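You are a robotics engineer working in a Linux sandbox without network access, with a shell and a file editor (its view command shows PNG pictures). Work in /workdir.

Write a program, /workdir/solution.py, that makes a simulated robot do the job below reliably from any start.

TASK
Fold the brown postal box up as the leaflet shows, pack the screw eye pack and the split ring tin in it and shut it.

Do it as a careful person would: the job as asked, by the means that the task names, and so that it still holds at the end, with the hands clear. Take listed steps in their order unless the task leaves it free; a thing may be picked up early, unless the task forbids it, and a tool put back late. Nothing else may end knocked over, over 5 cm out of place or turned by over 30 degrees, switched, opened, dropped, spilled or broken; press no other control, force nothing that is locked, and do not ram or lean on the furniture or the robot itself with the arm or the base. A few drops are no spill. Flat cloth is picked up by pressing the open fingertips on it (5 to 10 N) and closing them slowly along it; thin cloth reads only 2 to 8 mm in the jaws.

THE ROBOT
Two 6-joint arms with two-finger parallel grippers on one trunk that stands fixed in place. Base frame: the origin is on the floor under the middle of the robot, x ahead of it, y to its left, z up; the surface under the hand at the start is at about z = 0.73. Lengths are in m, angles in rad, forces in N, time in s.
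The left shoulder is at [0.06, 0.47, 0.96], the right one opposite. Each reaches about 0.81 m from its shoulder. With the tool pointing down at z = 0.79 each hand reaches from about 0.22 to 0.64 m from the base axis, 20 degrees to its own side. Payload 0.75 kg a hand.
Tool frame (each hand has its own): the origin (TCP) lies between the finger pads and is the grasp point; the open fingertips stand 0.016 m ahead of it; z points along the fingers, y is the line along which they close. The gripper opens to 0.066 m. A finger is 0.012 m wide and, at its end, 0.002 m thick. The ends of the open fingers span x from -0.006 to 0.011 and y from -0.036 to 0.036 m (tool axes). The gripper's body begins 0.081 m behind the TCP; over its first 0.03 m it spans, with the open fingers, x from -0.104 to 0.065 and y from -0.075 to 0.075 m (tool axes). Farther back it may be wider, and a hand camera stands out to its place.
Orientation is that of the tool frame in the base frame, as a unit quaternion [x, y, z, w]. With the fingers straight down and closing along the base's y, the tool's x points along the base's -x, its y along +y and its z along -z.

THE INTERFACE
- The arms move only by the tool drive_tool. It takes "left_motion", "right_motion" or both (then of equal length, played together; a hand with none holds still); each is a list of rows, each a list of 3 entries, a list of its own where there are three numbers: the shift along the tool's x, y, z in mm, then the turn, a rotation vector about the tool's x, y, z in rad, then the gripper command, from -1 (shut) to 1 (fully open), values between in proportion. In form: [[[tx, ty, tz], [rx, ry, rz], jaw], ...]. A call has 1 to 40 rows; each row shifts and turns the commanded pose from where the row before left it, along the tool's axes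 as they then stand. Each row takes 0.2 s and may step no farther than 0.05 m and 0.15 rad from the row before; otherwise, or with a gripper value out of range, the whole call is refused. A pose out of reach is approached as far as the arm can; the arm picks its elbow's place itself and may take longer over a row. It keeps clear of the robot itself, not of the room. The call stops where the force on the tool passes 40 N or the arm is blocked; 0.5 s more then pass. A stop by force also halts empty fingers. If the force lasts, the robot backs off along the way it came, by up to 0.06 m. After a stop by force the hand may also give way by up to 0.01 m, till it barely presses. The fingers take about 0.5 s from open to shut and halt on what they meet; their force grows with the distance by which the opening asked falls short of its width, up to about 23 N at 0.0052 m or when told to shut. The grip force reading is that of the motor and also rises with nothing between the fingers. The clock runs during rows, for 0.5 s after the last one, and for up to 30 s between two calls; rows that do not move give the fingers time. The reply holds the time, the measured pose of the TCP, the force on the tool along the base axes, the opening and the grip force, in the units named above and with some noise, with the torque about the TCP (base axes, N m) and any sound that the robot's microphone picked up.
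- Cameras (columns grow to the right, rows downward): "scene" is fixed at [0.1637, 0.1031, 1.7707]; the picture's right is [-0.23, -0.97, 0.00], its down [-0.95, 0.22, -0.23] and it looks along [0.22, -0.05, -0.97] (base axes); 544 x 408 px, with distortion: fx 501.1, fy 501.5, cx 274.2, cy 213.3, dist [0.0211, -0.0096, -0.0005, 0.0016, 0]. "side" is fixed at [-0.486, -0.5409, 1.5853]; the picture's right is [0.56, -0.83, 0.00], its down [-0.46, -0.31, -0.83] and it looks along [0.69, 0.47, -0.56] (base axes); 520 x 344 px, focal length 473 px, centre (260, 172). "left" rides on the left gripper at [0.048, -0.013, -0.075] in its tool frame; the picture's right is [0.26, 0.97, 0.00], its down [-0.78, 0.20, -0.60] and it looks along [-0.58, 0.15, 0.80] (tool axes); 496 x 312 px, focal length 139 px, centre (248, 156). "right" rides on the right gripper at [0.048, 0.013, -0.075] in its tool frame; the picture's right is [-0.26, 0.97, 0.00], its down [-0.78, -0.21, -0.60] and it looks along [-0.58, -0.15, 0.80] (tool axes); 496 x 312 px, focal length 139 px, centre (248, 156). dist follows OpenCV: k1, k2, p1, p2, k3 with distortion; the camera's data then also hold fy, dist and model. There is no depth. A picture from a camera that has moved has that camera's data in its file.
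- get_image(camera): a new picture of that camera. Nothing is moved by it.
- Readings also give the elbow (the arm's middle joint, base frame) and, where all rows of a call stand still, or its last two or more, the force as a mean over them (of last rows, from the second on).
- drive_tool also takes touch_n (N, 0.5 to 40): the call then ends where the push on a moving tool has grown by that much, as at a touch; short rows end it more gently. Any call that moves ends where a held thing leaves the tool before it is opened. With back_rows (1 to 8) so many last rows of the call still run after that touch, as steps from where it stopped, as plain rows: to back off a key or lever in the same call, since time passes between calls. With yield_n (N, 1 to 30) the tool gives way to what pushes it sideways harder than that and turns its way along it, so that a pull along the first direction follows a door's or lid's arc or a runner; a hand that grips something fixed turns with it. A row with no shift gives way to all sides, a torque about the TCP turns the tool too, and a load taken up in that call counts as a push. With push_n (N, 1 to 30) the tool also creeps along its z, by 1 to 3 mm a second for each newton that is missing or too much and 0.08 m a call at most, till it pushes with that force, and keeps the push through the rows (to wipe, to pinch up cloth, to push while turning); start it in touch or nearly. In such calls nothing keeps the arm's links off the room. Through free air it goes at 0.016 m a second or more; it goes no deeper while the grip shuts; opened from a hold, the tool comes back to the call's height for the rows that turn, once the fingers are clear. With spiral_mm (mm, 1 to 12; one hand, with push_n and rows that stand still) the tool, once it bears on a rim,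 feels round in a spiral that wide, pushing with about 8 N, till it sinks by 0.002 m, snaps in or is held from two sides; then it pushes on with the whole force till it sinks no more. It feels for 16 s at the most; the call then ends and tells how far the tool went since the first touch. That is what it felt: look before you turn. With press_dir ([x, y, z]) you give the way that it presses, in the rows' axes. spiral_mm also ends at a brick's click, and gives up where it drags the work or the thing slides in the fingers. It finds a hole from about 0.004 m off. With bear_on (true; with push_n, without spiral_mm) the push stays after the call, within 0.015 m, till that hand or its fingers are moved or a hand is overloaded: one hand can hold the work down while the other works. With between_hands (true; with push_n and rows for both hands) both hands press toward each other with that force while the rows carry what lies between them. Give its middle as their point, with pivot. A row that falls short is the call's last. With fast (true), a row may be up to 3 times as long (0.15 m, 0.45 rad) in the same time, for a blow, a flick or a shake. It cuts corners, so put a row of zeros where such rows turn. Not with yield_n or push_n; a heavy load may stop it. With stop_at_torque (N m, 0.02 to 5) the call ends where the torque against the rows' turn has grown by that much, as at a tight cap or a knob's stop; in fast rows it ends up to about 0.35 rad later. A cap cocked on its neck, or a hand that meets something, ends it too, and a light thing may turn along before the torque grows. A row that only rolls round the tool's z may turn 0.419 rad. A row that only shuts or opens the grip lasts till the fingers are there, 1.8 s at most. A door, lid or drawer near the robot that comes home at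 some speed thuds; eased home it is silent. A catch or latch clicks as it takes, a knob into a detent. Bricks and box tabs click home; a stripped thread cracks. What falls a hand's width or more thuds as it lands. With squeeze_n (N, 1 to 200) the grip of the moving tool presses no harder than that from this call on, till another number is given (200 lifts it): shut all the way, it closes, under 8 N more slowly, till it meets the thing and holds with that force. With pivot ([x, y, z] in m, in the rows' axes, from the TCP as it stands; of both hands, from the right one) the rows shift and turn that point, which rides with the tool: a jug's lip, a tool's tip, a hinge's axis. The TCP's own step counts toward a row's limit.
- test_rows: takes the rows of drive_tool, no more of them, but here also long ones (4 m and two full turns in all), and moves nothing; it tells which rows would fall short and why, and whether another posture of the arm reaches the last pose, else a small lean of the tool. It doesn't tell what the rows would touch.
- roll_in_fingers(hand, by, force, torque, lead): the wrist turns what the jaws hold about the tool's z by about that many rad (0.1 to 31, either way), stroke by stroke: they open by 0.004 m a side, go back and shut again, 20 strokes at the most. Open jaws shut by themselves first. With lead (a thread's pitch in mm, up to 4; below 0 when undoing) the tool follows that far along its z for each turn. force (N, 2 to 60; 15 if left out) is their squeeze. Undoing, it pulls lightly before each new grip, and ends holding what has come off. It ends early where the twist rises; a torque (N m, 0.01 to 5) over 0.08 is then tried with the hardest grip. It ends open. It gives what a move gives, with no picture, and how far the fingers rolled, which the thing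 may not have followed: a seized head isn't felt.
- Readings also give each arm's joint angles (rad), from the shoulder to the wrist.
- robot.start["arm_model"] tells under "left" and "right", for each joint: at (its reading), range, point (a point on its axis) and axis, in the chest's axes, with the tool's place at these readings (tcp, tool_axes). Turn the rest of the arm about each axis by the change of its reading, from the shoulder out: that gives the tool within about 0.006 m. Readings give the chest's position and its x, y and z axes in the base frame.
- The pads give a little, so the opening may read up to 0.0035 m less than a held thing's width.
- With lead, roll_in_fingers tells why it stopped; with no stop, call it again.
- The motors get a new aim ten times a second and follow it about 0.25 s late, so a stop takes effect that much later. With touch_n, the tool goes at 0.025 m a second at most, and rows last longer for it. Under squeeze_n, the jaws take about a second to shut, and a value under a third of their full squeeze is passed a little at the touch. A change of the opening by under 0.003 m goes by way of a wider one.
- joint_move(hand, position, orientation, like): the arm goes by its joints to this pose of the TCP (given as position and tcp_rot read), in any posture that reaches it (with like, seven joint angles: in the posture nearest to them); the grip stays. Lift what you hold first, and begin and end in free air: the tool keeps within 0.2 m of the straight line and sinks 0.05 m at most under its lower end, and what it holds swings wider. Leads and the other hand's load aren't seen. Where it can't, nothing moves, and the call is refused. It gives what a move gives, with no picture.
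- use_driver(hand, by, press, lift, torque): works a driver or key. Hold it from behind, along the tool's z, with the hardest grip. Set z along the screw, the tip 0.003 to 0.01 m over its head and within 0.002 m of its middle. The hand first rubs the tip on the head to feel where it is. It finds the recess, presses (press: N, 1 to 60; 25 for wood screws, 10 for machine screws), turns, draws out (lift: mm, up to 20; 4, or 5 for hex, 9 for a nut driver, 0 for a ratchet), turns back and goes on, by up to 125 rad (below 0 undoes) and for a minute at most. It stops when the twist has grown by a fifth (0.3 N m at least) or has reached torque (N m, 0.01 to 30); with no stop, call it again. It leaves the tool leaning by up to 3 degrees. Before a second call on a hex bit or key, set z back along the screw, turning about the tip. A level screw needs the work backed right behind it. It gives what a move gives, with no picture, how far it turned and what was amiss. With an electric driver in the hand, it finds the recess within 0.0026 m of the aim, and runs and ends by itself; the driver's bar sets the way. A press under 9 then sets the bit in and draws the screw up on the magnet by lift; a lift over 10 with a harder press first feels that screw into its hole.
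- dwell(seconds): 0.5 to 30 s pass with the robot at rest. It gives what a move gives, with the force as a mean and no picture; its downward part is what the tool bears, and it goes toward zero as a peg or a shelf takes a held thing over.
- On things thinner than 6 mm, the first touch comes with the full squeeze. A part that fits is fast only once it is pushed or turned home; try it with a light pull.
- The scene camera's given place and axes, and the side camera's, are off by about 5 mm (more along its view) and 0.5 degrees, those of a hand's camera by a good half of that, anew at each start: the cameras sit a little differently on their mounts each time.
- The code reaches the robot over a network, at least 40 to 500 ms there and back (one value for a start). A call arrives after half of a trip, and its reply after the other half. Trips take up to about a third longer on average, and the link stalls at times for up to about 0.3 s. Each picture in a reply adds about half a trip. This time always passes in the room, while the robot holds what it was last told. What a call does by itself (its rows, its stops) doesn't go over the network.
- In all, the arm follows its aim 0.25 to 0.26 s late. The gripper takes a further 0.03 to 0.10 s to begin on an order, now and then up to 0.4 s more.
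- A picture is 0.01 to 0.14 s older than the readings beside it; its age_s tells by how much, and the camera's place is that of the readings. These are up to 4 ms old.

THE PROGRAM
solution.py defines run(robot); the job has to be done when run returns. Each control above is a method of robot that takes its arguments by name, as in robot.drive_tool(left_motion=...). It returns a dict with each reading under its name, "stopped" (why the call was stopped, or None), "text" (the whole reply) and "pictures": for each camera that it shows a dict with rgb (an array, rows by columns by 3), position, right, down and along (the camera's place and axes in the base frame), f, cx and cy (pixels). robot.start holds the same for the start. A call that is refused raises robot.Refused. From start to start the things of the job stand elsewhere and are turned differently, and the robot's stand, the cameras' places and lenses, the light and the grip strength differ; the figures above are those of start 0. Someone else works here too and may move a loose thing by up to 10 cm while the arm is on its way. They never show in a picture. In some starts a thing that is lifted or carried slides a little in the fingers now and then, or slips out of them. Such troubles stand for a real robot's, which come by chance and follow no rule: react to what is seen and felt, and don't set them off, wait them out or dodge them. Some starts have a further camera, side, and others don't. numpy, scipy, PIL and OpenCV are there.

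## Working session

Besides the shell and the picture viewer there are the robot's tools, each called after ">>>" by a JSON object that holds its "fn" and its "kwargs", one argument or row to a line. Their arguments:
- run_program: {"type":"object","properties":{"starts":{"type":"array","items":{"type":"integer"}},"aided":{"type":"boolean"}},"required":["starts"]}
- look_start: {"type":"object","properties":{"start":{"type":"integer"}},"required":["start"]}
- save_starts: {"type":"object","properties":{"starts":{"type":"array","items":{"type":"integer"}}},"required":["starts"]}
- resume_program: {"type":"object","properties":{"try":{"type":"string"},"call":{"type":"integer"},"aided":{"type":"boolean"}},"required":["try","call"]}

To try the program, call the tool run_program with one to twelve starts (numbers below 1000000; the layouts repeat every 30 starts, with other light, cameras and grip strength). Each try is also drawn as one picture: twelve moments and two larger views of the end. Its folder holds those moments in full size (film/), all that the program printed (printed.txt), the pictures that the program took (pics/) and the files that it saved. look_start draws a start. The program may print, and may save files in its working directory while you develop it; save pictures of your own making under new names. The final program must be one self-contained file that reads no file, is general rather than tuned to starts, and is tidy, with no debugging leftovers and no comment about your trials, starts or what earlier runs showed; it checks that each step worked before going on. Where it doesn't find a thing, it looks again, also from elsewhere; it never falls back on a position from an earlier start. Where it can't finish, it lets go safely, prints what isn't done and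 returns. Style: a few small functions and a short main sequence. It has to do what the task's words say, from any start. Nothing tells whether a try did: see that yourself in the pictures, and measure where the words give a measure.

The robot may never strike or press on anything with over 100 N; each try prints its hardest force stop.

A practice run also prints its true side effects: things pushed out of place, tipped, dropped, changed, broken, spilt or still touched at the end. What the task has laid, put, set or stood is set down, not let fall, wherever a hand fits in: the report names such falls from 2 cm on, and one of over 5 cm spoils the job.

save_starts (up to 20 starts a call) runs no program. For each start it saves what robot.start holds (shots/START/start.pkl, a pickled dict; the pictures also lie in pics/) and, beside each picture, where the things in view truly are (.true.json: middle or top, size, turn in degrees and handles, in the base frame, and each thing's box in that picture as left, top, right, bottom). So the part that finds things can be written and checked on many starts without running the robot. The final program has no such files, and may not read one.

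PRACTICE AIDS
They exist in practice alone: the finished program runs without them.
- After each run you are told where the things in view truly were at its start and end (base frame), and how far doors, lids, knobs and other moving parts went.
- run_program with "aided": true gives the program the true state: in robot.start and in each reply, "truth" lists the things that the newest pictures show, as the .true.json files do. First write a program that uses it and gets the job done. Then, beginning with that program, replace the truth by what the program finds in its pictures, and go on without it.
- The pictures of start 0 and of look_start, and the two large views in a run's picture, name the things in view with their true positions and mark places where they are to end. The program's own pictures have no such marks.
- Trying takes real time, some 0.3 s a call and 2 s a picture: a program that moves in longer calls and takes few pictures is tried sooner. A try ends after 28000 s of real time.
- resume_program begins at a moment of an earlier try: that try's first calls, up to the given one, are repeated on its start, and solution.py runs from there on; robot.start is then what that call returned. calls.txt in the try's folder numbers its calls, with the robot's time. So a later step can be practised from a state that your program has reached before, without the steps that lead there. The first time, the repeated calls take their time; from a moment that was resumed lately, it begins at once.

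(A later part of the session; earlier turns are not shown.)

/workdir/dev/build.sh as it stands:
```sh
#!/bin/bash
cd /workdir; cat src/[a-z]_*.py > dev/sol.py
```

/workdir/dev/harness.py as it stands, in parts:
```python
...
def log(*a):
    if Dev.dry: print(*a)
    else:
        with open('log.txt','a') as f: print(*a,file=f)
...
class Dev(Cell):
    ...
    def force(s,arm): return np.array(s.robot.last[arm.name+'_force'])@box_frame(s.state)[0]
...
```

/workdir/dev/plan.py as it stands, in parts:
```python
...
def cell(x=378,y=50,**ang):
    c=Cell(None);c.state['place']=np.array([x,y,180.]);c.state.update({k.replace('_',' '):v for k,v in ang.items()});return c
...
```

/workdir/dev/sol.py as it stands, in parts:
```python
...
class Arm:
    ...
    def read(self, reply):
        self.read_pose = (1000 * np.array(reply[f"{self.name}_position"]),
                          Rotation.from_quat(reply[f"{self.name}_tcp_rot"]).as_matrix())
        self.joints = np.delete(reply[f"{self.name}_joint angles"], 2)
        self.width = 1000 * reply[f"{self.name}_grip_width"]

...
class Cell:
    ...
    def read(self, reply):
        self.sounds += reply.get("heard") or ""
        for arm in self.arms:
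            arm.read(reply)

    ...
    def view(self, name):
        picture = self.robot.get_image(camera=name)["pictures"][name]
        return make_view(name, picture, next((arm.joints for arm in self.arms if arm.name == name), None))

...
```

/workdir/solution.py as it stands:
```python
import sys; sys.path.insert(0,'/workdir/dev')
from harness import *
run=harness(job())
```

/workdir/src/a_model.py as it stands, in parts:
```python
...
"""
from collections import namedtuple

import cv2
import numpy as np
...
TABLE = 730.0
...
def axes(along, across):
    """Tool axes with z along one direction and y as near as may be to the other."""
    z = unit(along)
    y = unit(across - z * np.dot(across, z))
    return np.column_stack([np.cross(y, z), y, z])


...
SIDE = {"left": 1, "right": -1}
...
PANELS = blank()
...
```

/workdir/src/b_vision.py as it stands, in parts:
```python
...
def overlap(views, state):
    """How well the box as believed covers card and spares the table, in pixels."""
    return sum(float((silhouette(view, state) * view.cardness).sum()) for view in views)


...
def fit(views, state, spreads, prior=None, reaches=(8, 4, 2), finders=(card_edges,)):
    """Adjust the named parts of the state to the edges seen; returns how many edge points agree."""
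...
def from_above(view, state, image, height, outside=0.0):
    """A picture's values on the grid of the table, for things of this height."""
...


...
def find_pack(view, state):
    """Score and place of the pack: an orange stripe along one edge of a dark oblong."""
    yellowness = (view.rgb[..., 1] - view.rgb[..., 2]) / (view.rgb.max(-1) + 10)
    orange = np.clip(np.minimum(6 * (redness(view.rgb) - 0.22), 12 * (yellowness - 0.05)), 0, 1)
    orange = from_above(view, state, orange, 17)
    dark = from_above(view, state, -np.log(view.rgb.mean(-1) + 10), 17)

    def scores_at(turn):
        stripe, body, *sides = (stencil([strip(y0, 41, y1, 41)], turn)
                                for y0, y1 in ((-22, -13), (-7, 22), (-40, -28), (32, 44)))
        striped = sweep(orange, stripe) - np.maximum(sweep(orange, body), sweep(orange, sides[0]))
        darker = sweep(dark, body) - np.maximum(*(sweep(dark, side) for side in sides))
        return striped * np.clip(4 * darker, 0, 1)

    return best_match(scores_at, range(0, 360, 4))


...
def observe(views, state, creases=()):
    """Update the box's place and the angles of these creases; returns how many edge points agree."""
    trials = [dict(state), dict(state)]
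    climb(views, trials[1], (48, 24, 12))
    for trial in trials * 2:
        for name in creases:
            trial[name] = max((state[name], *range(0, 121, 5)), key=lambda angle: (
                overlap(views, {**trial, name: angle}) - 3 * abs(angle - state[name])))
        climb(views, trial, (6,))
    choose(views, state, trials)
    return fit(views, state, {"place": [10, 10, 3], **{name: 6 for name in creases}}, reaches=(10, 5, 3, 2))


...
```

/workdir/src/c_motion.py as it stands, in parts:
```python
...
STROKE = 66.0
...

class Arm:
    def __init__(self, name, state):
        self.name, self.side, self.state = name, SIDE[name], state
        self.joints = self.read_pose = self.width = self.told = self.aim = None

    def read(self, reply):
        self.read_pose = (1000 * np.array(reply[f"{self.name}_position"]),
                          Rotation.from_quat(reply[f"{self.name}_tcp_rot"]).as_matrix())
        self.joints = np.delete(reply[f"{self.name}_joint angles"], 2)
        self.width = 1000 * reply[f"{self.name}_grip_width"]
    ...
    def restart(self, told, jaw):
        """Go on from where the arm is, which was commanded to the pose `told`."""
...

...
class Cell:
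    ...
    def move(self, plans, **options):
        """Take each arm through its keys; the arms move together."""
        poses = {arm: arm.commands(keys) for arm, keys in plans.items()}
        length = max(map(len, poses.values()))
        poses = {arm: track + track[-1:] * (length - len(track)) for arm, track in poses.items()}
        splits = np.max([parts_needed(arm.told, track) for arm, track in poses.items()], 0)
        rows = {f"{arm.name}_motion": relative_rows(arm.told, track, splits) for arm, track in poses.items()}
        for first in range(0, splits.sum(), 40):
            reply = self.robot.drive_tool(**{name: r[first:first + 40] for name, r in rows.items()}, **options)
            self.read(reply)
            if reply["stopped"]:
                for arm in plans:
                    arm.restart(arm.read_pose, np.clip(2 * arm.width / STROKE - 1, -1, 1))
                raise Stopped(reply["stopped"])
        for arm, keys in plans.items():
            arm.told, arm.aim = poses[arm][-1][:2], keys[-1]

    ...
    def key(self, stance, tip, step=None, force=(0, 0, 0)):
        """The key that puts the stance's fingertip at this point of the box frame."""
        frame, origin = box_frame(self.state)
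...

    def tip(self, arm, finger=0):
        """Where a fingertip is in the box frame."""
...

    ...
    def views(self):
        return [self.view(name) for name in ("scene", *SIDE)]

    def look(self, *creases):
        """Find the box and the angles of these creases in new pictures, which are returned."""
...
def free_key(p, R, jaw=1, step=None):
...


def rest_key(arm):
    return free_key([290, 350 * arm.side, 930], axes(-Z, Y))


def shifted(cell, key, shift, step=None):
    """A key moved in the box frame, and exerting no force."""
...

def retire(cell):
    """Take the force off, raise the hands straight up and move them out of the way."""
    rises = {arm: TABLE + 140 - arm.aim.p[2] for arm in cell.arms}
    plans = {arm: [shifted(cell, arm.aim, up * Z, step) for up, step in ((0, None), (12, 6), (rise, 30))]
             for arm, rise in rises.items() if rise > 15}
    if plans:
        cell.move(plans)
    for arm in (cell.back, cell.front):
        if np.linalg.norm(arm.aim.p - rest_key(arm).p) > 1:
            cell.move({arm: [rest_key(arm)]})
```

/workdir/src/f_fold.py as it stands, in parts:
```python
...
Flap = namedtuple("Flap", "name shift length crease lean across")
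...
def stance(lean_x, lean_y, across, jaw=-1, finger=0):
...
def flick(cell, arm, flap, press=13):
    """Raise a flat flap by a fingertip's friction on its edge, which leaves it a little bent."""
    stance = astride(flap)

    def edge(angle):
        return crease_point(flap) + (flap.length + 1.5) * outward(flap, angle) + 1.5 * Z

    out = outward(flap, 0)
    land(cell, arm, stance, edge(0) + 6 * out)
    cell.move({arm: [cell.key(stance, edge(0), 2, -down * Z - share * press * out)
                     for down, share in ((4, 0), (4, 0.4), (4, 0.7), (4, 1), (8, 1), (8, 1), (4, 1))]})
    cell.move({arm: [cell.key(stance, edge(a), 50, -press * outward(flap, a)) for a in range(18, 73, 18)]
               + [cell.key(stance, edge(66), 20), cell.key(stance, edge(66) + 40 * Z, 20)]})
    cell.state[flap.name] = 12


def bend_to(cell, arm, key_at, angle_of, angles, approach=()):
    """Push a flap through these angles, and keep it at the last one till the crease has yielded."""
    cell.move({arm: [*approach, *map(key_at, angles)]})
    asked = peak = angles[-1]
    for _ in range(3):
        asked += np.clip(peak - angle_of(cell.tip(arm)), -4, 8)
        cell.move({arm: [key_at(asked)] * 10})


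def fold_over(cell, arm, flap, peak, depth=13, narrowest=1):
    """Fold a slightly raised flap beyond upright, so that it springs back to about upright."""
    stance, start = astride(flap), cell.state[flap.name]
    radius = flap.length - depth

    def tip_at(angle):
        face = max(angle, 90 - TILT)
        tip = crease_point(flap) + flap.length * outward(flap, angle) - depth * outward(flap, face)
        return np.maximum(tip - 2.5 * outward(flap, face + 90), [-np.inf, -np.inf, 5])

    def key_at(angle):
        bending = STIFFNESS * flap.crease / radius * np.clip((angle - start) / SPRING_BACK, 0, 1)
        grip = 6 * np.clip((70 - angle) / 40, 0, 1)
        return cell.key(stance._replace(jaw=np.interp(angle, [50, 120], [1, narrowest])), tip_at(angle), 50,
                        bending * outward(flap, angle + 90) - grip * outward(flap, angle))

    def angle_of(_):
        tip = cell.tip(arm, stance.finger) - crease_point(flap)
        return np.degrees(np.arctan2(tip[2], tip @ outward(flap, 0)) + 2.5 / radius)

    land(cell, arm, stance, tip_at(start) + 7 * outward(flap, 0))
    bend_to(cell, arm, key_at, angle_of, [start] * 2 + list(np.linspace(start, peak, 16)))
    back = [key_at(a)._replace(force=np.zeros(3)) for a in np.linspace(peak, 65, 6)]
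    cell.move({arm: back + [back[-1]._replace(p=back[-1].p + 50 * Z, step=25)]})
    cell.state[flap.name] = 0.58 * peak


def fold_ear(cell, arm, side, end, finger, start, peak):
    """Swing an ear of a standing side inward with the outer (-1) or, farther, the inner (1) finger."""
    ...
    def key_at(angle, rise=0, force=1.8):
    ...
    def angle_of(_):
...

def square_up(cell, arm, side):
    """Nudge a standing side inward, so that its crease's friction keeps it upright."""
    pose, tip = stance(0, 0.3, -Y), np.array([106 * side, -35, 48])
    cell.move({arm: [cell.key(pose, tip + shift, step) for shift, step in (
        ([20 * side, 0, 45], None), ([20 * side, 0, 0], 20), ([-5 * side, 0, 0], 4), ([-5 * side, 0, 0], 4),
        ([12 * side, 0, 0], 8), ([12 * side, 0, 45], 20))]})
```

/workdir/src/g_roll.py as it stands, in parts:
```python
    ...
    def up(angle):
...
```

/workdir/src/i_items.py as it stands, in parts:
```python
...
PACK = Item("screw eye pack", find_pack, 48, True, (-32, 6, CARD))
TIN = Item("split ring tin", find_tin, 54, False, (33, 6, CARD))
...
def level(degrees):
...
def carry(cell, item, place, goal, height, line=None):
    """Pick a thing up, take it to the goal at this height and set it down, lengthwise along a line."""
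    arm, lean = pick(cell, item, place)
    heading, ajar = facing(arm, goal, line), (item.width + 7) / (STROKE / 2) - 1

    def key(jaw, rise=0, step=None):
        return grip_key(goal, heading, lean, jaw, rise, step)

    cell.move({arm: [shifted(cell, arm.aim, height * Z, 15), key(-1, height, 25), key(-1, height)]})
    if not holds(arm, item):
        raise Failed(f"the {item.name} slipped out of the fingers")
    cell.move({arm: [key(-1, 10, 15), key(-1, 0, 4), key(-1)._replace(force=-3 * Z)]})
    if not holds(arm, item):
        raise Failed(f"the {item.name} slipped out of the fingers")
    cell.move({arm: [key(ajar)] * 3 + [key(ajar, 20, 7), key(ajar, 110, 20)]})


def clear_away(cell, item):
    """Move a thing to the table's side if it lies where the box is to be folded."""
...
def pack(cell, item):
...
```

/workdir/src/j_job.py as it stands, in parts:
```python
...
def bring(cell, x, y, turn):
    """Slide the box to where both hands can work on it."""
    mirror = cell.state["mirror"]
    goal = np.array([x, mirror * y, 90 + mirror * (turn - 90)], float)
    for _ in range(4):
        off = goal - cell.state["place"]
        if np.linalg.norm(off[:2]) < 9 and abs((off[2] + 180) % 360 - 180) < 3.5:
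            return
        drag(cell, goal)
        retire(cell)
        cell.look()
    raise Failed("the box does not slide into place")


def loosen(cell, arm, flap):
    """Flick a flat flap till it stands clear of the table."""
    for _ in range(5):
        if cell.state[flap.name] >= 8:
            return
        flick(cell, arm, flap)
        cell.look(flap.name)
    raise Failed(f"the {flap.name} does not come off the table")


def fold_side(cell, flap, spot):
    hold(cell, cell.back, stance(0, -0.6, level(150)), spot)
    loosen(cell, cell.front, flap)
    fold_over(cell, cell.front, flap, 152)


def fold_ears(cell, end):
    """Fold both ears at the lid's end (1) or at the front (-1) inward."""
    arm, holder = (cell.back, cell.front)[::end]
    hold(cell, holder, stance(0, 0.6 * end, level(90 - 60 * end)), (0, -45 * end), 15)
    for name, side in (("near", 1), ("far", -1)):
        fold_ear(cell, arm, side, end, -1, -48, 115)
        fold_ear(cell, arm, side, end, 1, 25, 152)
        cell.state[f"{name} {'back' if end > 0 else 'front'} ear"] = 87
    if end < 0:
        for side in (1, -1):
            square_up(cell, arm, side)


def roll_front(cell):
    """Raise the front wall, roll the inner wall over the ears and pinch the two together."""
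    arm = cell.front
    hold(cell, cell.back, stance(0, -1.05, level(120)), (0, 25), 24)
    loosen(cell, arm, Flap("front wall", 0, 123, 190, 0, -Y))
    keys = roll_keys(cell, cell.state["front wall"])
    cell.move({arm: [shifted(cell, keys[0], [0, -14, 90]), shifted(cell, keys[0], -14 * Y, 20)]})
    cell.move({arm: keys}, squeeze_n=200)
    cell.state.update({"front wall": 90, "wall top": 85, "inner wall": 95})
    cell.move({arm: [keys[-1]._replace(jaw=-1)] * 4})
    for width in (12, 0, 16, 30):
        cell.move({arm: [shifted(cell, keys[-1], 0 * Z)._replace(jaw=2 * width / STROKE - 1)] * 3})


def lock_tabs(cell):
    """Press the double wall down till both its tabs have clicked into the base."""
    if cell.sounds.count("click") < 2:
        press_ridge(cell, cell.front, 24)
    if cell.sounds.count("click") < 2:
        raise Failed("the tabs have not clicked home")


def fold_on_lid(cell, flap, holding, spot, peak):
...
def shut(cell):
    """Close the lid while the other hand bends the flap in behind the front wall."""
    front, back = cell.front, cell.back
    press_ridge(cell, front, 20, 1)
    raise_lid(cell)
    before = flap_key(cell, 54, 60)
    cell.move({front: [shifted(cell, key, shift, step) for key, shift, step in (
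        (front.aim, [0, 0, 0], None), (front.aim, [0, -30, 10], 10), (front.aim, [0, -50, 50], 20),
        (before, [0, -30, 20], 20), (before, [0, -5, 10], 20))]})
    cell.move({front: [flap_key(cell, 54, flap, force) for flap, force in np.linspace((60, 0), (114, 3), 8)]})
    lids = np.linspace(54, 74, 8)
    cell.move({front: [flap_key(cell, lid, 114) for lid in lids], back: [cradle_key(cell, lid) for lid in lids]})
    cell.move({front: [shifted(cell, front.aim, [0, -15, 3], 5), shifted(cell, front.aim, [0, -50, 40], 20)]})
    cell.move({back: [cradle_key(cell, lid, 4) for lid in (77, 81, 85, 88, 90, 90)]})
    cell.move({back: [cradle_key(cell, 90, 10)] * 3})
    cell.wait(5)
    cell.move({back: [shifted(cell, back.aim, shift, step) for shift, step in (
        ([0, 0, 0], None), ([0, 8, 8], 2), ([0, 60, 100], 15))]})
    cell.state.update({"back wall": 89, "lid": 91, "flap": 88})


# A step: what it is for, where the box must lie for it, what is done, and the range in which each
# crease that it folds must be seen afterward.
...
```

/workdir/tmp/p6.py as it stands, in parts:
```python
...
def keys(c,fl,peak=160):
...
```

```bash
cd /workdir; python3 - <<'E'
p='src/b_vision.py';s=open(p).read()
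old=s[s.index('    orange = from_above(view, state, orange, 17)'):s.index('    def scores_at(turn):\n        stripe')]
new='''    orange, dark = (cv2.morphologyEx(from_above(view, state, image, 17), cv2.MORPH_CLOSE, np.ones((3, 3)))
                    for image in (orange, -np.log(view.rgb.mean(-1) + 10)))

'''
s=s.replace(old,new)
s=s.replace('''"""Score and place of the pack: an orange stripe along one edge of a dark oblong."""''','''"""Score and place of the pack: an orange stripe along one edge of a dark oblong, less the print."""''')
s=s.replace('''            trial[name] = max((state[name], *range(0, 121, 5)), key=lambda angle: (
                overlap(views, {**trial, name: angle}) - 3 * abs(angle - state[name])))''','''            trial[name] = max(np.linspace(state[name], 0, 16), key=lambda angle: (
                overlap(views, {**trial, name: angle}) + 3 * angle))''')
s=s.replace('''"""Update the box's place and the angles of these creases; returns how many edge points agree."""''','''"""Update the box's place and these creases, which may fall short; returns how many edge points agree."""''')
open(p,'w').write(s)
E
dev/build.sh; python3 tmp/it4.py 047; python3 tmp/it2.py
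```

```text
047_start0 37 pack 0.97 [  5.5  -4.  360. ] [ 1.9 -1.9]
047_start0 52  tin 0.78 [-1. -3.  0.] [0.9 3.9]
047_start14 37 pack 0.93 [  3.2  -1.9 361. ] [-1.  -1.4]
047_start17 37 pack 0.81 [  9.2  -5.4 359. ] [2.2 6.1]
047_start17 48 pack 0.82 [  9.2  -4.9 359. ] [2.2 8.5]
047_start17 59 pack 0.82 [  9.4  -4.4 359. ] [2.8 6.9]
047_start21 44  tin 0.8 [-4.3 -6.   0. ] [-2.5 -0.5]
 0 0.97* 6/   0 0.26         0.18         | 0.62* 6 0.10    0.76*15 |
 1 0.47*12/   0 0.86* 8/   0 0.08         | 0.81* 5 0.29    0.45*19 |
 2 0.91*19/  -2 0.50*18/  10 0.20* 9/  18 | 0.81*25 0.64*45 0.70*16 |
 3 0.60*15/   0 0.12*76/  36 0.09         | 0.80*14 0.13    0.69*14 |
 4 0.89* 9/   2 0.97* 6/   2 0.04         | 0.78* 4 0.25    0.76* 2 |
 5 0.91*11/   1 0.16         0.08         | 0.40* 7 0.52*45 0.67*22 |
 6 0.81*14/   3 0.79*28/   3 0.45         | 0.73*15 0.24    0.24    |
 7 0.85*18/  -1 0.94*18/  -1 0.18         | 0.80*17 0.25    0.55*12 |
 8 0.00         0.19*84/ -28 0.03         | 0.51*27 0.69*46 0.75* 7 |
 9 0.69* 4/   1 0.66*23/  -3 0.07         | 0.74* 7 0.24    0.67*29 |
10 0.74* 5/  -2 0.93* 8/   2 0.10         | 0.73* 4 0.24    0.50*56 |
11 0.79* 8/  -3 0.93*16/   1 0.66         | 0.28* 4 0.20    0.74*31 |
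12 0.83* 4/   2 0.16         0.03         | 0.70* 3 0.59*56 0.43*52 |
13 0.81*12/   1 0.70*17/   1 0.25         | 0.20    0.24    0.60* 5 |
14 0.95*10/  -3 0.23         0.01         | 0.70*12 0.73*37 0.71*14 |
15 0.92*20/   2 0.90*15/  -2 0.12*55/ -46 | 0.75*31 0.24    0.56* 8 |
16 0.83*13/   0 0.80*14/   8 0.01         | 0.77*16 0.17    0.39*77 |
17 0.80*18/   3 0.23*21/ 171 0.00         | 0.77* 9 0.31    0.26*57 |
18 0.28         0.76*35/  -3 0.31*90/ 177 | 0.30*18 0.56*11 0.26    |
19 0.33         0.90* 9/  -1 0.08*39/   7 | 0.77* 7 0.25    0.52*38 |
20 0.55*21/  -1 0.93* 5/  -1 0.85*15/   7 | 0.83*17 0.33    0.65*26 |
21 0.54*36/  11 0.31*58/ 167 0.09         | 0.79* 4 0.25    0.56*21 |
22 0.95* 8/   0 0.12         0.02         | 0.64* 8 0.12    0.76*13 |
23 0.33         0.72* 9/  -5 0.13         | 0.77*14 0.55*26 0.60* 7 |
24 0.21         0.42*48/ -17 0.71*48/   7 | 0.78* 8 0.30    0.54*55 |
25 0.43*12/   5 0.75*72/   9 0.25         | 0.81* 4 0.24    0.55*36 |
26 0.92* 7/   3 0.45*35/  19 0.11         | 0.62*12 0.32    0.65*18 |
27 0.91*12/   0 0.35         0.05         | 0.74*16 0.24    0.75*21 |
28 0.45*18/ -11 0.22*14/  -7 0.26*82/  25 | 0.66* 5 0.68*34 0.61*30 |
29 0.96*13/  -1 0.69*42/  -1 0.06         | 0.78*15 0.24    0.60*16 |
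13.574262380599976
```

```bash
cd /workdir; python3 - <<'E'
p='src/c_motion.py';s=open(p).read()
s=s.replace("arm.restart(arm.read_pose, np.clip(2 * arm.width / STROKE - 1, -1, 1))","arm.restart(arm.read_pose, min(arm.aim.jaw, jaw_for(arm.width)))")
s=s.replace('''class Arm:
''','''def jaw_for(width):
    return min(2 * width / STROKE - 1, 1)


class Arm:
''')
s=s.replace('''        return [self.view(name) for name in ("scene", *SIDE)]
''','''        """New pictures of the scene camera and of the hands that are not pressing on the card."""
        return [self.view("scene")] + [self.view(arm.name) for arm in self.arms if not arm.aim.force.any()]
''')
s=s.replace("return free_key([290, 350 * arm.side, 930], axes(-Z, Y))","return free_key([315, 320 * arm.side, 930], axes([0.22, -0.35 * arm.side, -1], Y))")
s=s[:s.index('def retire')]+'''def lift_off(cell, arm):
    """Take the force off, ease the fingers off what is between them and raise the hand straight up."""
    free, rise = shifted(cell, arm.aim, 0 * Z), TABLE + 140 - arm.aim.p[2]
    if arm.width > 3:
        free = free._replace(jaw=jaw_for(arm.width + 8))
    if rise > 15:
        cell.move({arm: [free, shifted(cell, free, 12 * Z, 6), shifted(cell, free, rise * Z, 30)]})


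def retire(cell):
    """Move the hands out of the way; one that holds the card down is the last to let go."""
    for arm in sorted(cell.arms, key=lambda arm: np.linalg.norm(arm.aim.force)):
        lift_off(cell, arm)
    for arm in (cell.back, cell.front):
        if np.linalg.norm(arm.aim.p - rest_key(arm).p) > 1:
            cell.move({arm: [rest_key(arm)]})


'''
open(p,'w').write(s)

p='src/f_fold.py';s=open(p).read()
s=s.replace("    cell.state[flap.name] = 0.58 * peak\n","").replace("    cell.state[flap.name] = 12\n","")
s=s.replace('''    for _ in range(3):
        asked += np.clip(peak - angle_of(cell.tip(arm)), -4, 8)
        cell.move({arm: [key_at(asked)] * 10})''','''    for _ in range(4):
        asked += np.clip(peak - angle_of(), -4, 8)
        cell.move({arm: [key_at(asked)] * 7})''').replace("def angle_of(_):","def angle_of():")
s=s.replace("2 * width / STROKE - 1","jaw_for(width)")
old=s[s.index('def square_up'):]
s=s.replace(old,'''def square_up(cell, arm, side):
    """Push a standing side inward, so that its crease's friction keeps it upright."""
    touch = cell.key(stance(0, 0.3, -Y), [101 * side, -35, 48], 5, -3.5 * side * X)
    cell.move({arm: [shifted(cell, touch, [25 * side, 0, 45]), shifted(cell, touch, 25 * side * X, 20),
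                     shifted(cell, touch, 0 * X, 6), *[touch] * 5,
                     shifted(cell, touch, 17 * side * X, 8), shifted(cell, touch, [17 * side, 0, 45], 20)]})


''')
open(p,'w').write(s)
p='src/g_roll.py';s=open(p).read();s=s.replace("2 * width / STROKE - 1","jaw_for(width)");open(p,'w').write(s)
p='src/i_items.py';s=open(p).read()
s=s.replace("(item.width + 7) / (STROKE / 2) - 1","jaw_for(item.width + 7)")
open(p,'w').write(s)
p='src/a_model.py';s=open(p).read();s=s.replace("from collections import namedtuple\n","from collections import namedtuple\nfrom contextlib import suppress\n");open(p,'w').write(s)

p='src/j_job.py';s=open(p).read()
s=s.replace('''        flick(cell, arm, flap)
''','''        flick(cell, arm, flap)
        cell.state[flap.name] = 12
''')
s=s.replace('''def fold_side(cell, flap, spot):''','''def fold_side(cell, flap, spot, peak):''').replace('''    fold_over(cell, cell.front, flap, 152)
''','''    fold_over(cell, cell.front, flap, peak)
    cell.state.update({name: -30 for name, part in PANELS.items() if part.parent == flap.name})
''')
s=s.replace('''    for name, side in (("near", 1), ("far", -1)):
        fold_ear(cell, arm, side, end, -1, -48, 115)
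        fold_ear(cell, arm, side, end, 1, 25, 152)
        cell.state[f"{name} {'back' if end > 0 else 'front'} ear"] = 87
''','''    for side in (1, -1):
        fold_ear(cell, arm, side, end, -1, -48, 115)
        fold_ear(cell, arm, side, end, 1, 25, 152)
''')
old=s[s.index('    cell.state.update({"front wall": 90'):s.index('def lock_tabs')]
s=s.replace(old,'''    with suppress(Stopped):
        cell.move({arm: [keys[-1]._replace(jaw=-1)] * 4})
    cell.move({arm: [shifted(cell, keys[-1], 0 * Z)._replace(jaw=jaw_for(26))] * 4})


''')
s=s.replace('''    cell.state.update({"back wall": 89, "lid": 91, "flap": 88})
''','')
s=s[:s.index('# A step: what it is for')]+'''# A step: what it is for, where the box must lie for it, what is done, and the angles that the
# creases which it folds are to have afterward.
Step = namedtuple("Step", "name place act creases")
STEPS = [
    Step("find the flat box", None, get_ready, {}),
    Step("make room beside the pack", None, lambda cell: clear_away(cell, PACK), {}),
    Step("make room beside the tin", None, lambda cell: clear_away(cell, TIN), {}),
    Step("fold up the far side", (375, 50, 180), lambda cell: fold_side(
        cell, Flap("far side", 0, 59, 126, 0.6, -X), (45, 25), 156), {"far side": 90}),
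    Step("fold up the near side", (418, 0, 174), lambda cell: fold_side(
        cell, Flap("near side", 0, 59, 126, 0.4, -X), (-45, 25), 152), {"near side": 90}),
    Step("fold in the back ears", (385, 20, 180), lambda cell: fold_ears(cell, 1),
         {"near back ear": 87, "far back ear": 87}),
    Step("fold in the front ears", (385, 20, 180), lambda cell: fold_ears(cell, -1),
         {"near front ear": 87, "far front ear": 87}),
    Step("roll the front wall over", (385, 20, 180), roll_front,
         {"front wall": 90, "wall top": 85, "inner wall": 95}),
    Step("lock the front wall's tabs", None, lock_tabs, {}),
    Step("fold up the near wing", (408, 120, 180), lambda cell: fold_on_lid(
        cell, Flap("near wing", 205, 51.4, 110, -0.7, X), stance(-0.3, 0.7, X), (-30, 188), 158),
        {"near wing": 96}),
    Step("fold up the far wing", (385, 110, 180), lambda cell: fold_on_lid(
        cell, Flap("far wing", 205, 51.4, 110, -0.5, X), stance(-0.4, 0.5, level(75)), (22, 195), 158),
        {"far wing": 96}),
    Step("fold up the flap", (385, 110, 180), lambda cell: fold_on_lid(
        cell, Flap("flap", -15, 51, 175, 0.3, Y), stance(-0.9, 0.5, level(165)), (10, 178), 105),
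        {"flap": 62}),
    Step("pack the screw eye pack", (360, 0, 180), lambda cell: pack(cell, PACK), {}),
    Step("pack the split ring tin", None, lambda cell: pack(cell, TIN), {}),
    Step("shut the lid", None, shut, {"back wall": 89, "lid": 91, "flap": 88})]


def attempt(cell, step):
    """Try a step once; returns what went wrong, if anything."""
    try:
        try:
            if step.place:
                bring(cell, *step.place)
            step.act(cell)
        finally:
            retire(cell)
            cell.state.update(step.creases)
            cell.look(*step.creases)
    except (Failed, cell.robot.Refused) as trouble:
        return str(trouble)
    for name, angle in step.creases.items():
        if cell.state[name] < angle - 20:
            return f"the {name} stands at {cell.state[name]:.0f} degrees"
    return None


'''
open(p,'w').write(s)
E
(python3 dev/dry.py 14 | grep -v 'fold_ear:\|fold_over\|flick' > /tmp/a.txt &  sleep 2; python3 dev/dry.py 3 | grep -v 'fold_ear:\|fold_over\|flick' > /tmp/b.txt; wait); cat /tmp/a.txt /tmp/b.txt
```

```text
dry ok 839 s
  bring:1089/drag:766 right wall top 0; right inner wall 0; right front wall 1; left flap 1
  shut:1168/raise_lid:1155 left flap 1
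  shut:1168/raise_lid:1157 left flap 1
  shut:1168/raise_lid:1160 left flap 2
dry ok 563 s
[0] find the flat box
[1] make room beside the pack
  locate 35 screw eye pack [ 490.  289. -160.] [ 490.  289.    8. -160.    0.]
  pick 39 w 0.0 tip [489.8 289.1   4.4] [ 490.  289.    8. -160.    0.]
[2] make room beside the tin
  locate 51 split ring tin [ 265. -452.  176.] [ 265. -452.    8.  176.    0.]
[3] fold up the far side
[4] fold up the near side
[5] fold in the back ears
[6] fold in the front ears
[7] roll the front wall over
  TROUBLE the wall top stands at 63 degrees
[7] roll the front wall over
  TROUBLE the wall top stands at 63 degrees
[7] roll the front wall over
  TROUBLE the wall top stands at 65 degrees
failed at 7 the wall top stands at 65 degrees

  attempt:1222/roll_front:1132 left front wall 1; left wall top 2; left inner wall 0
  attempt:1222/roll_front:1134 left front wall 4; left wall top 1; left inner wall 1
  attempt:1222/roll_front:1135 left front wall 2; left wall top 3; left inner wall 1
```

```bash
cd /workdir; python3 - <<'E'
p='src/b_vision.py';s=open(p).read()
s=s.replace('''    return fit(views, state, {"place": [10, 10, 3], **{name: 6 for name in creases}}, reaches=(10, 5, 3, 2))''','''    low = {name: 6 for name in creases if state[name] < 45}
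    return fit(views, state, {"place": [10, 10, 3], **low}, reaches=(10, 5, 3, 2))''')
open(p,'w').write(s)
E
python3 dev/dry.py 3 | grep -v 'fold_ear:\|fold_over\|flick'
```

```text
dry ok 839 s
  bring:1090/drag:767 left wall top 0; left inner wall 0; left front wall 0; right flap 1
  shut:1169/raise_lid:1156 right flap 2
  shut:1169/raise_lid:1161 right flap 4
```

>>> {"fn": "run_program", "kwargs": {
  "starts": [21,0,14,17],
  "aided": true
}}

```text
start 21: the program ran to its end; ended at 572 s after 266 calls; force stops 1, the hardest at 42 N; side effects: none; picture: runs/048_start21/film.png
truly, at the start (base frame, m): brown postal box middle [0.38, 0.053, 0.731], turned -175.0 degrees; screw eye pack middle [0.415, 0.415, 0.738], turned 89.0 degrees; brown postal box inside top [0.38, 0.051, 0.733], turned -175.0 degrees; split ring tin middle [0.426, -0.306, 0.738], turned 172.0 degrees; brown postal box inner wall middle [0.366, 0.214, 0.731], turned to -0.0 degrees (shut 90.0, open 0.0); brown postal box wall top middle [0.369, 0.181, 0.731], turned to -0.0 degrees (shut 90.0, open 0.0); brown postal box front wall middle [0.372, 0.149, 0.731], turned to -0.0 degrees (shut 90.0, open 0.0); brown postal box lid middle [0.396, -0.134, 0.731], turned to -0.0 degrees (shut 90.0, open 0.0); brown postal box back wall middle [0.388, -0.043, 0.731], turned to -0.0 degrees (shut 90.0, open 0.0); brown postal box right lid wing middle [0.283, -0.147, 0.731], turned to 0.0 degrees (shut 90.0, open 0.0); brown postal box right back ear middle [0.262, -0.051, 0.731], turned to 0.0 degrees (shut 90.0, open 0.0); brown postal box right front ear middle [0.246, 0.134, 0.731], turned to -0.0 degrees (shut 90.0, open 0.0); brown postal box left front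 ear middle [0.497, 0.156, 0.731], turned to -0.0 degrees (shut 90.0, open 0.0); brown postal box lid flap middle [0.404, -0.22, 0.731], turned to -0.0 degrees (shut 90.0, open 0.0); brown postal box right side middle [0.254, 0.042, 0.731], turned to -0.0 degrees (shut 90.0, open 0.0); brown postal box left lid wing middle [0.51, -0.127, 0.731], turned to 0.0 degrees (shut 90.0, open 0.0)
truly, at the end (base frame, m): brown postal box middle [0.389, 0.03, 0.732], turned 180.0 degrees; screw eye pack middle [0.415, 0.415, 0.738], turned 89.0 degrees; brown postal box inside top [0.389, 0.028, 0.733], turned 180.0 degrees; split ring tin middle [0.433, -0.476, 0.738], turned 147.0 degrees; brown postal box lid flap middle [0.389, -0.244, 0.732], turned to 0.1 degrees (shut 90.0, open 0.0); brown postal box inner wall middle [0.39, 0.147, 0.801], turned to 7.9 degrees (shut 90.0, open 0.0); brown postal box wall top middle [0.39, 0.146, 0.768], turned to 46.3 degrees (shut 90.0, open 0.0); brown postal box right lid wing middle [0.275, -0.16, 0.732], turned to 0.1 degrees (shut 90.0, open 0.0); brown postal box lid middle [0.389, -0.157, 0.732], turned to 0.0 degrees (shut 90.0, open 0.0); brown postal box front wall middle [0.39, 0.121, 0.748], turned to 34.6 degrees (shut 90.0, open 0.0); brown postal box right front ear middle [0.323, 0.095, 0.761], turned to 86.9 degrees (shut 90.0, open 0.0); brown postal box left lid wing middle [0.503, -0.161, 0.732], turned to 0.1 degrees (shut 90.0, open 0.0); brown postal box left front ear middle [0.457, 0.095, 0.761], turned to 86.0 degrees (shut 90.0, open 0.0); brown postal box back wall middle [0.389, -0.066, 0.732], turned to -0.1 degrees (shut 90.0, open 0.0); brown postal box right back ear middle [0.322, -0.034, 0.761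], turned to 88.0 degrees (shut 90.0, open 0.0); brown postal box right side middle [0.293, 0.03, 0.761], turned to 90.1 degrees (shut 90.0, open 0.0)
truly, parts that move: brown postal box inner wall turns from 90 (shut) to 0 (open) degrees: -0 at the start, -0.8 to 18.6 on the way, 7.9 at the end; brown postal box wall top turns from 90 (shut) to 0 (open) degrees: -0 at the start, -0.7 to 89 on the way, 46.3 at the end; brown postal box front wall turns from 90 (shut) to 0 (open) degrees: -0 at the start, -0.1 to 71 on the way, 34.6 at the end; brown postal box lid turns from 90 (shut) to 0 (open) degrees: -0 at the start, -0.3 to -0 on the way, 0 at the end; brown postal box back wall turns from 90 (shut) to 0 (open) degrees: -0 at the start, -0.1 to 0.2 on the way, -0.1 at the end; brown postal box right lid wing turns from 90 (shut) to 0 (open) degrees: 0 at the start, 0 to 0.2 on the way, 0.1 at the end; brown postal box right back ear turns from 90 (shut) to 0 (open) degrees: 0 at the start, -67.9 to 157.5 on the way, 88 at the end; brown postal box right front ear turns from 90 (shut) to 0 (open) degrees: -0 at the start, -67.9 to 156.5 on the way, 86.9 at the end
failed at 7 the front wall stands at 36 degrees

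start 0: the program ran to its end; ended at 628 s after 273 calls; force stops 1, the hardest at 41 N; side effects: none; picture: runs/048_start0/film.png
truly, at the start (base frame, m): brown postal box middle [0.361, 0.002, 0.731], turned 156.0 degrees; screw eye pack middle [0.524, 0.358, 0.738], turned -108.0 degrees; brown postal box inside top [0.36, 0.0, 0.733], turned 156.0 degrees; split ring tin middle [0.426, -0.312, 0.738], turned 93.0 degrees; brown postal box wall top middle [0.414, 0.12, 0.731], turned to -0.0 degrees (shut 90.0, open 0.0); brown postal box inner wall middle [0.427, 0.149, 0.731], turned to -0.0 degrees (shut 90.0, open 0.0); brown postal box front wall middle [0.4, 0.09, 0.731], turned to -0.0 degrees (shut 90.0, open 0.0); brown postal box left lid wing middle [0.387, -0.219, 0.731], turned to 0.0 degrees (shut 90.0, open 0.0); brown postal box left back ear middle [0.438, -0.134, 0.731], turned to 0.0 degrees (shut 90.0, open 0.0); brown postal box right front ear middle [0.284, 0.138, 0.731], turned to -0.0 degrees (shut 90.0, open 0.0); brown postal box lid middle [0.284, -0.169, 0.731], turned to -0.0 degrees (shut 90.0, open 0.0); brown postal box back wall middle [0.321, -0.086, 0.731], turned to -0.0 degrees (shut 90.0, open 0.0); brown postal box lid flap middle [0.249, -0.248, 0.731], turned to -0.0 degrees (shut 90.0, open 0.0); brown postal box left front ear middle [0.514, 0.035, 0.731], turned to -0.0 degrees (shut 90.0, open 0.0); brown postal box right side middle [0.246, 0.053, 0.731], turned to -0.0 degrees (shut 90.0, open 0.0); brown postal box left side middle [0.476, -0.05, 0.731], turned to -0.0 degrees (shut 90.0, open 0.0)
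truly, at the end (base frame, m): brown postal box middle [0.383, 0.026, 0.732], turned -180.0 degrees; screw eye pack middle [0.411, 0.486, 0.738], turned -178.0 degrees; brown postal box inside top [0.383, 0.024, 0.733], turned -180.0 degrees; split ring tin middle [0.422, -0.476, 0.738], turned 69.0 degrees; brown postal box lid flap middle [0.384, -0.248, 0.732], turned to 0.1 degrees (shut 90.0, open 0.0); brown postal box inner wall middle [0.383, 0.144, 0.799], turned to 6.7 degrees (shut 90.0, open 0.0); brown postal box wall top middle [0.383, 0.143, 0.767], turned to 48.5 degrees (shut 90.0, open 0.0); brown postal box right lid wing middle [0.27, -0.165, 0.732], turned to 0.3 degrees (shut 90.0, open 0.0); brown postal box lid middle [0.384, -0.161, 0.732], turned to 0.0 degrees (shut 90.0, open 0.0); brown postal box front wall middle [0.383, 0.118, 0.748], turned to 33.0 degrees (shut 90.0, open 0.0); brown postal box right front ear middle [0.316, 0.091, 0.761], turned to 86.6 degrees (shut 90.0, open 0.0); brown postal box left lid wing middle [0.498, -0.164, 0.732], turned to 0.1 degrees (shut 90.0, open 0.0); brown postal box left front ear middle [0.451, 0.091, 0.762], turned to 86.7 degrees (shut 90.0, open 0.0); brown postal box back wall middle [0.384, -0.07, 0.732], turned to -0.2 degrees (shut 90.0, open 0.0); brown postal box right back ear middle [0.316, -0.039, 0.761], turned to 87.7 degrees (shut 90.0, open 0.0); brown postal box right side middle [0.287, 0.026, 0.761], turned to 89.8 degrees (shut 90.0, open 0.0)
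truly, parts that move: brown postal box wall top turns from 90 (shut) to 0 (open) degrees: -0 at the start, -0.3 to 90.3 on the way, 48.5 at the end; brown postal box inner wall turns from 90 (shut) to 0 (open) degrees: -0 at the start, -0.2 to 13.6 on the way, 6.7 at the end; brown postal box front wall turns from 90 (shut) to 0 (open) degrees: -0 at the start, -0 to 68.9 on the way, 33 at the end; brown postal box left lid wing turns from 90 (shut) to 0 (open) degrees: 0 at the start, 0 to 0.2 on the way, 0.1 at the end; brown postal box left back ear turns from 90 (shut) to 0 (open) degrees: 0 at the start, -40.6 to 154 on the way, 85.7 at the end; brown postal box right front ear turns from 90 (shut) to 0 (open) degrees: -0 at the start, -68.7 to 155.3 on the way, 86.6 at the end; brown postal box lid turns from 90 (shut) to 0 (open) degrees: -0 at the start, -0.2 to -0 on the way, 0 at the end; brown postal box back wall turns from 90 (shut) to 0 (open) degrees: -0 at the start, -0.2 to 0.2 on the way, -0.2 at the end
failed at 7 the front wall stands at 36 degrees

start 14: the program ran to its end; ended at 695 s after 292 calls; force stops 1, the hardest at 42 N; side effects: none; picture: runs/048_start14/film.png
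truly, at the start (base frame, m): brown postal box middle [0.314, -0.06, 0.731], turned -30.0 degrees; screw eye pack middle [0.464, 0.271, 0.738], turned -25.0 degrees; brown postal box inside top [0.315, -0.059, 0.733], turned -30.0 degrees; split ring tin middle [0.422, -0.434, 0.738], turned 95.0 degrees; brown postal box right front ear middle [0.376, -0.204, 0.731], turned to -0.0 degrees (shut 90.0, open 0.0); brown postal box right side middle [0.423, -0.124, 0.731], turned to -0.0 degrees (shut 90.0, open 0.0); brown postal box inner wall middle [0.233, -0.199, 0.731], turned to 0.0 degrees (shut 90.0, open 0.0); brown postal box wall top middle [0.249, -0.171, 0.731], turned to 0.0 degrees (shut 90.0, open 0.0); brown postal box front wall middle [0.266, -0.143, 0.731], turned to -0.0 degrees (shut 90.0, open 0.0); brown postal box left back ear middle [0.253, 0.084, 0.731], turned to 0.0 degrees (shut 90.0, open 0.0); brown postal box left side middle [0.206, 0.004, 0.731], turned to -0.0 degrees (shut 90.0, open 0.0); brown postal box back wall middle [0.363, 0.023, 0.731], turned to -0.0 degrees (shut 90.0, open 0.0); brown postal box left lid wing middle [0.313, 0.162, 0.731], turned to 0.0 degrees (shut 90.0, open 0.0); brown postal box lid middle [0.409, 0.101, 0.731], turned to -0.0 degrees (shut 90.0, open 0.0); brown postal box left front ear middle [0.159, -0.076, 0.731], turned to -0.0 degrees (shut 90.0, open 0.0); brown postal box right back ear middle [0.47, -0.044, 0.731], turned to 0.0 degrees (shut 90.0, open 0.0)
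truly, at the end (base frame, m): brown postal box middle [0.385, -0.008, 0.731], turned 1.0 degrees; screw eye pack middle [0.417, 0.485, 0.738], turned 1.0 degrees; brown postal box inside top [0.385, -0.006, 0.733], turned 1.0 degrees; split ring tin middle [0.422, -0.434, 0.738], turned 95.0 degrees; brown postal box lid flap middle [0.379, 0.266, 0.732], turned to 0.1 degrees (shut 90.0, open 0.0); brown postal box left lid wing middle [0.267, 0.18, 0.732], turned to 0.2 degrees (shut 90.0, open 0.0); brown postal box lid middle [0.381, 0.18, 0.732], turned to -0.0 degrees (shut 90.0, open 0.0); brown postal box wall top middle [0.388, -0.121, 0.772], turned to 46.1 degrees (shut 90.0, open 0.0); brown postal box inner wall middle [0.388, -0.102, 0.797], turned to 46.6 degrees (shut 90.0, open 0.0); brown postal box front wall middle [0.388, -0.097, 0.75], turned to 38.2 degrees (shut 90.0, open 0.0); brown postal box left front ear middle [0.32, -0.074, 0.761], turned to 87.2 degrees (shut 90.0, open 0.0); brown postal box right lid wing middle [0.495, 0.185, 0.732], turned to 0.1 degrees (shut 90.0, open 0.0); brown postal box back wall middle [0.383, 0.089, 0.732], turned to 0.0 degrees (shut 90.0, open 0.0); brown postal box left back ear middle [0.317, 0.056, 0.761], turned to 87.1 degrees (shut 90.0, open 0.0); brown postal box right front ear middle [0.454, -0.07, 0.761], turned to 87.5 degrees (shut 90.0, open 0.0); brown postal box right back ear middle [0.451, 0.059, 0.761], turned to 86.6 degrees (shut 90.0, open 0.0)
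truly, parts that move: brown postal box right front ear turns from 90 (shut) to 0 (open) degrees: -0 at the start, -41.3 to 151.7 on the way, 87.5 at the end; brown postal box right side turns from 90 (shut) to 0 (open) degrees: -0 at the start, -0 to 150.5 on the way, 89.3 at the end; brown postal box inner wall turns from 90 (shut) to 0 (open) degrees: 0 at the start, 0 to 85.1 on the way, 46.6 at the end; brown postal box wall top turns from 90 (shut) to 0 (open) degrees: 0 at the start, -0.2 to 82.8 on the way, 46.1 at the end; brown postal box front wall turns from 90 (shut) to 0 (open) degrees: -0 at the start, -0.1 to 89 on the way, 38.2 at the end; brown postal box left back ear turns from 90 (shut) to 0 (open) degrees: 0 at the start, -70.2 to 155.4 on the way, 87.1 at the end; brown postal box left side turns from 90 (shut) to 0 (open) degrees: -0 at the start, -0 to 158.8 on the way, 90.8 at the end; brown postal box back wall turns from 90 (shut) to 0 (open) degrees: -0 at the start, -0.1 to 0.2 on the way, 0 at the end
failed at 7 the box does not slide into place

start 17: the program ran to its end; ended at 646 s after 271 calls; force stops 1, the hardest at 47 N; side effects: none; picture: runs/048_start17/film.png
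truly, at the start (base frame, m): brown postal box middle [0.456, -0.148, 0.731], turned -176.0 degrees; screw eye pack middle [0.603, 0.249, 0.738], turned -59.0 degrees; brown postal box inside top [0.456, -0.149, 0.733], turned -176.0 degrees; split ring tin middle [0.592, -0.484, 0.738], turned -175.0 degrees; brown postal box right front ear middle [0.324, -0.064, 0.731], turned to -0.0 degrees (shut 90.0, open 0.0); brown postal box inner wall middle [0.445, 0.013, 0.731], turned to -0.0 degrees (shut 90.0, open 0.0); brown postal box wall top middle [0.447, -0.019, 0.731], turned to -0.0 degrees (shut 90.0, open 0.0); brown postal box right side middle [0.33, -0.156, 0.731], turned to -0.0 degrees (shut 90.0, open 0.0); brown postal box front wall middle [0.45, -0.052, 0.731], turned to -0.0 degrees (shut 90.0, open 0.0); brown postal box right back ear middle [0.337, -0.249, 0.731], turned to 0.0 degrees (shut 90.0, open 0.0); brown postal box left front ear middle [0.575, -0.047, 0.731], turned to -0.0 degrees (shut 90.0, open 0.0); brown postal box back wall middle [0.463, -0.244, 0.731], turned to -0.0 degrees (shut 90.0, open 0.0)
truly, at the end (base frame, m): brown postal box middle [0.398, -0.04, 0.732], turned -178.0 degrees; screw eye pack middle [0.416, 0.486, 0.738], turned 3.0 degrees; brown postal box inside top [0.398, -0.042, 0.733], turned -178.0 degrees; split ring tin middle [0.592, -0.484, 0.738], turned -175.0 degrees; brown postal box right lid wing middle [0.293, -0.235, 0.732], turned to 0.3 degrees (shut 90.0, open 0.0); brown postal box lid flap middle [0.41, -0.313, 0.732], turned to 0.1 degrees (shut 90.0, open 0.0); brown postal box lid middle [0.407, -0.227, 0.732], turned to -0.0 degrees (shut 90.0, open 0.0); brown postal box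 inner wall middle [0.392, 0.101, 0.788], turned to 2.4 degrees (shut 90.0, open 0.0); brown postal box right back ear middle [0.332, -0.107, 0.763], turned to 87.3 degrees (shut 90.0, open 0.0); brown postal box back wall middle [0.403, -0.136, 0.732], turned to -0.0 degrees (shut 90.0, open 0.0); brown postal box left lid wing middle [0.52, -0.225, 0.732], turned to 0.3 degrees (shut 90.0, open 0.0); brown postal box wall top middle [0.393, 0.08, 0.763], turned to 18.4 degrees (shut 90.0, open 0.0); brown postal box left back ear middle [0.474, -0.102, 0.766], turned to 86.2 degrees (shut 90.0, open 0.0); brown postal box right side middle [0.3, -0.044, 0.761], turned to 85.4 degrees (shut 90.0, open 0.0); brown postal box front wall middle [0.394, 0.052, 0.746], turned to 29.4 degrees (shut 90.0, open 0.0); brown postal box right front ear middle [0.326, 0.021, 0.763], turned to 87.8 degrees (shut 90.0, open 0.0)
truly, parts that move: brown postal box right front ear turns from 90 (shut) to 0 (open) degrees: -0 at the start, -69.1 to 156 on the way, 87.8 at the end; brown postal box inner wall turns from 90 (shut) to 0 (open) degrees: -0 at the start, -1.2 to 14 on the way, 2.4 at the end; brown postal box wall top turns from 90 (shut) to 0 (open) degrees: -0 at the start, -0.1 to 40.2 on the way, 18.4 at the end; brown postal box right side turns from 90 (shut) to 0 (open) degrees: -0 at the start, -0 to 158.5 on the way, 85.4 at the end; brown postal box front wall turns from 90 (shut) to 0 (open) degrees: -0 at the start, -0.1 to 80.5 on the way, 29.4 at the end; brown postal box right back ear turns from 90 (shut) to 0 (open) degrees: 0 at the start, -69 to 156.7 on the way, 87.3 at the end; brown postal box left front ear turns from 90 (shut) to 0 (open) degrees: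 -0 at the start, -39 to 152.8 on the way, 86.1 at the end; brown postal box back wall turns from 90 (shut) to 0 (open) degrees: -0 at the start, -1 to 0.3 on the way, -0 at the end
failed at 7 the front wall stands at 30 degrees
```

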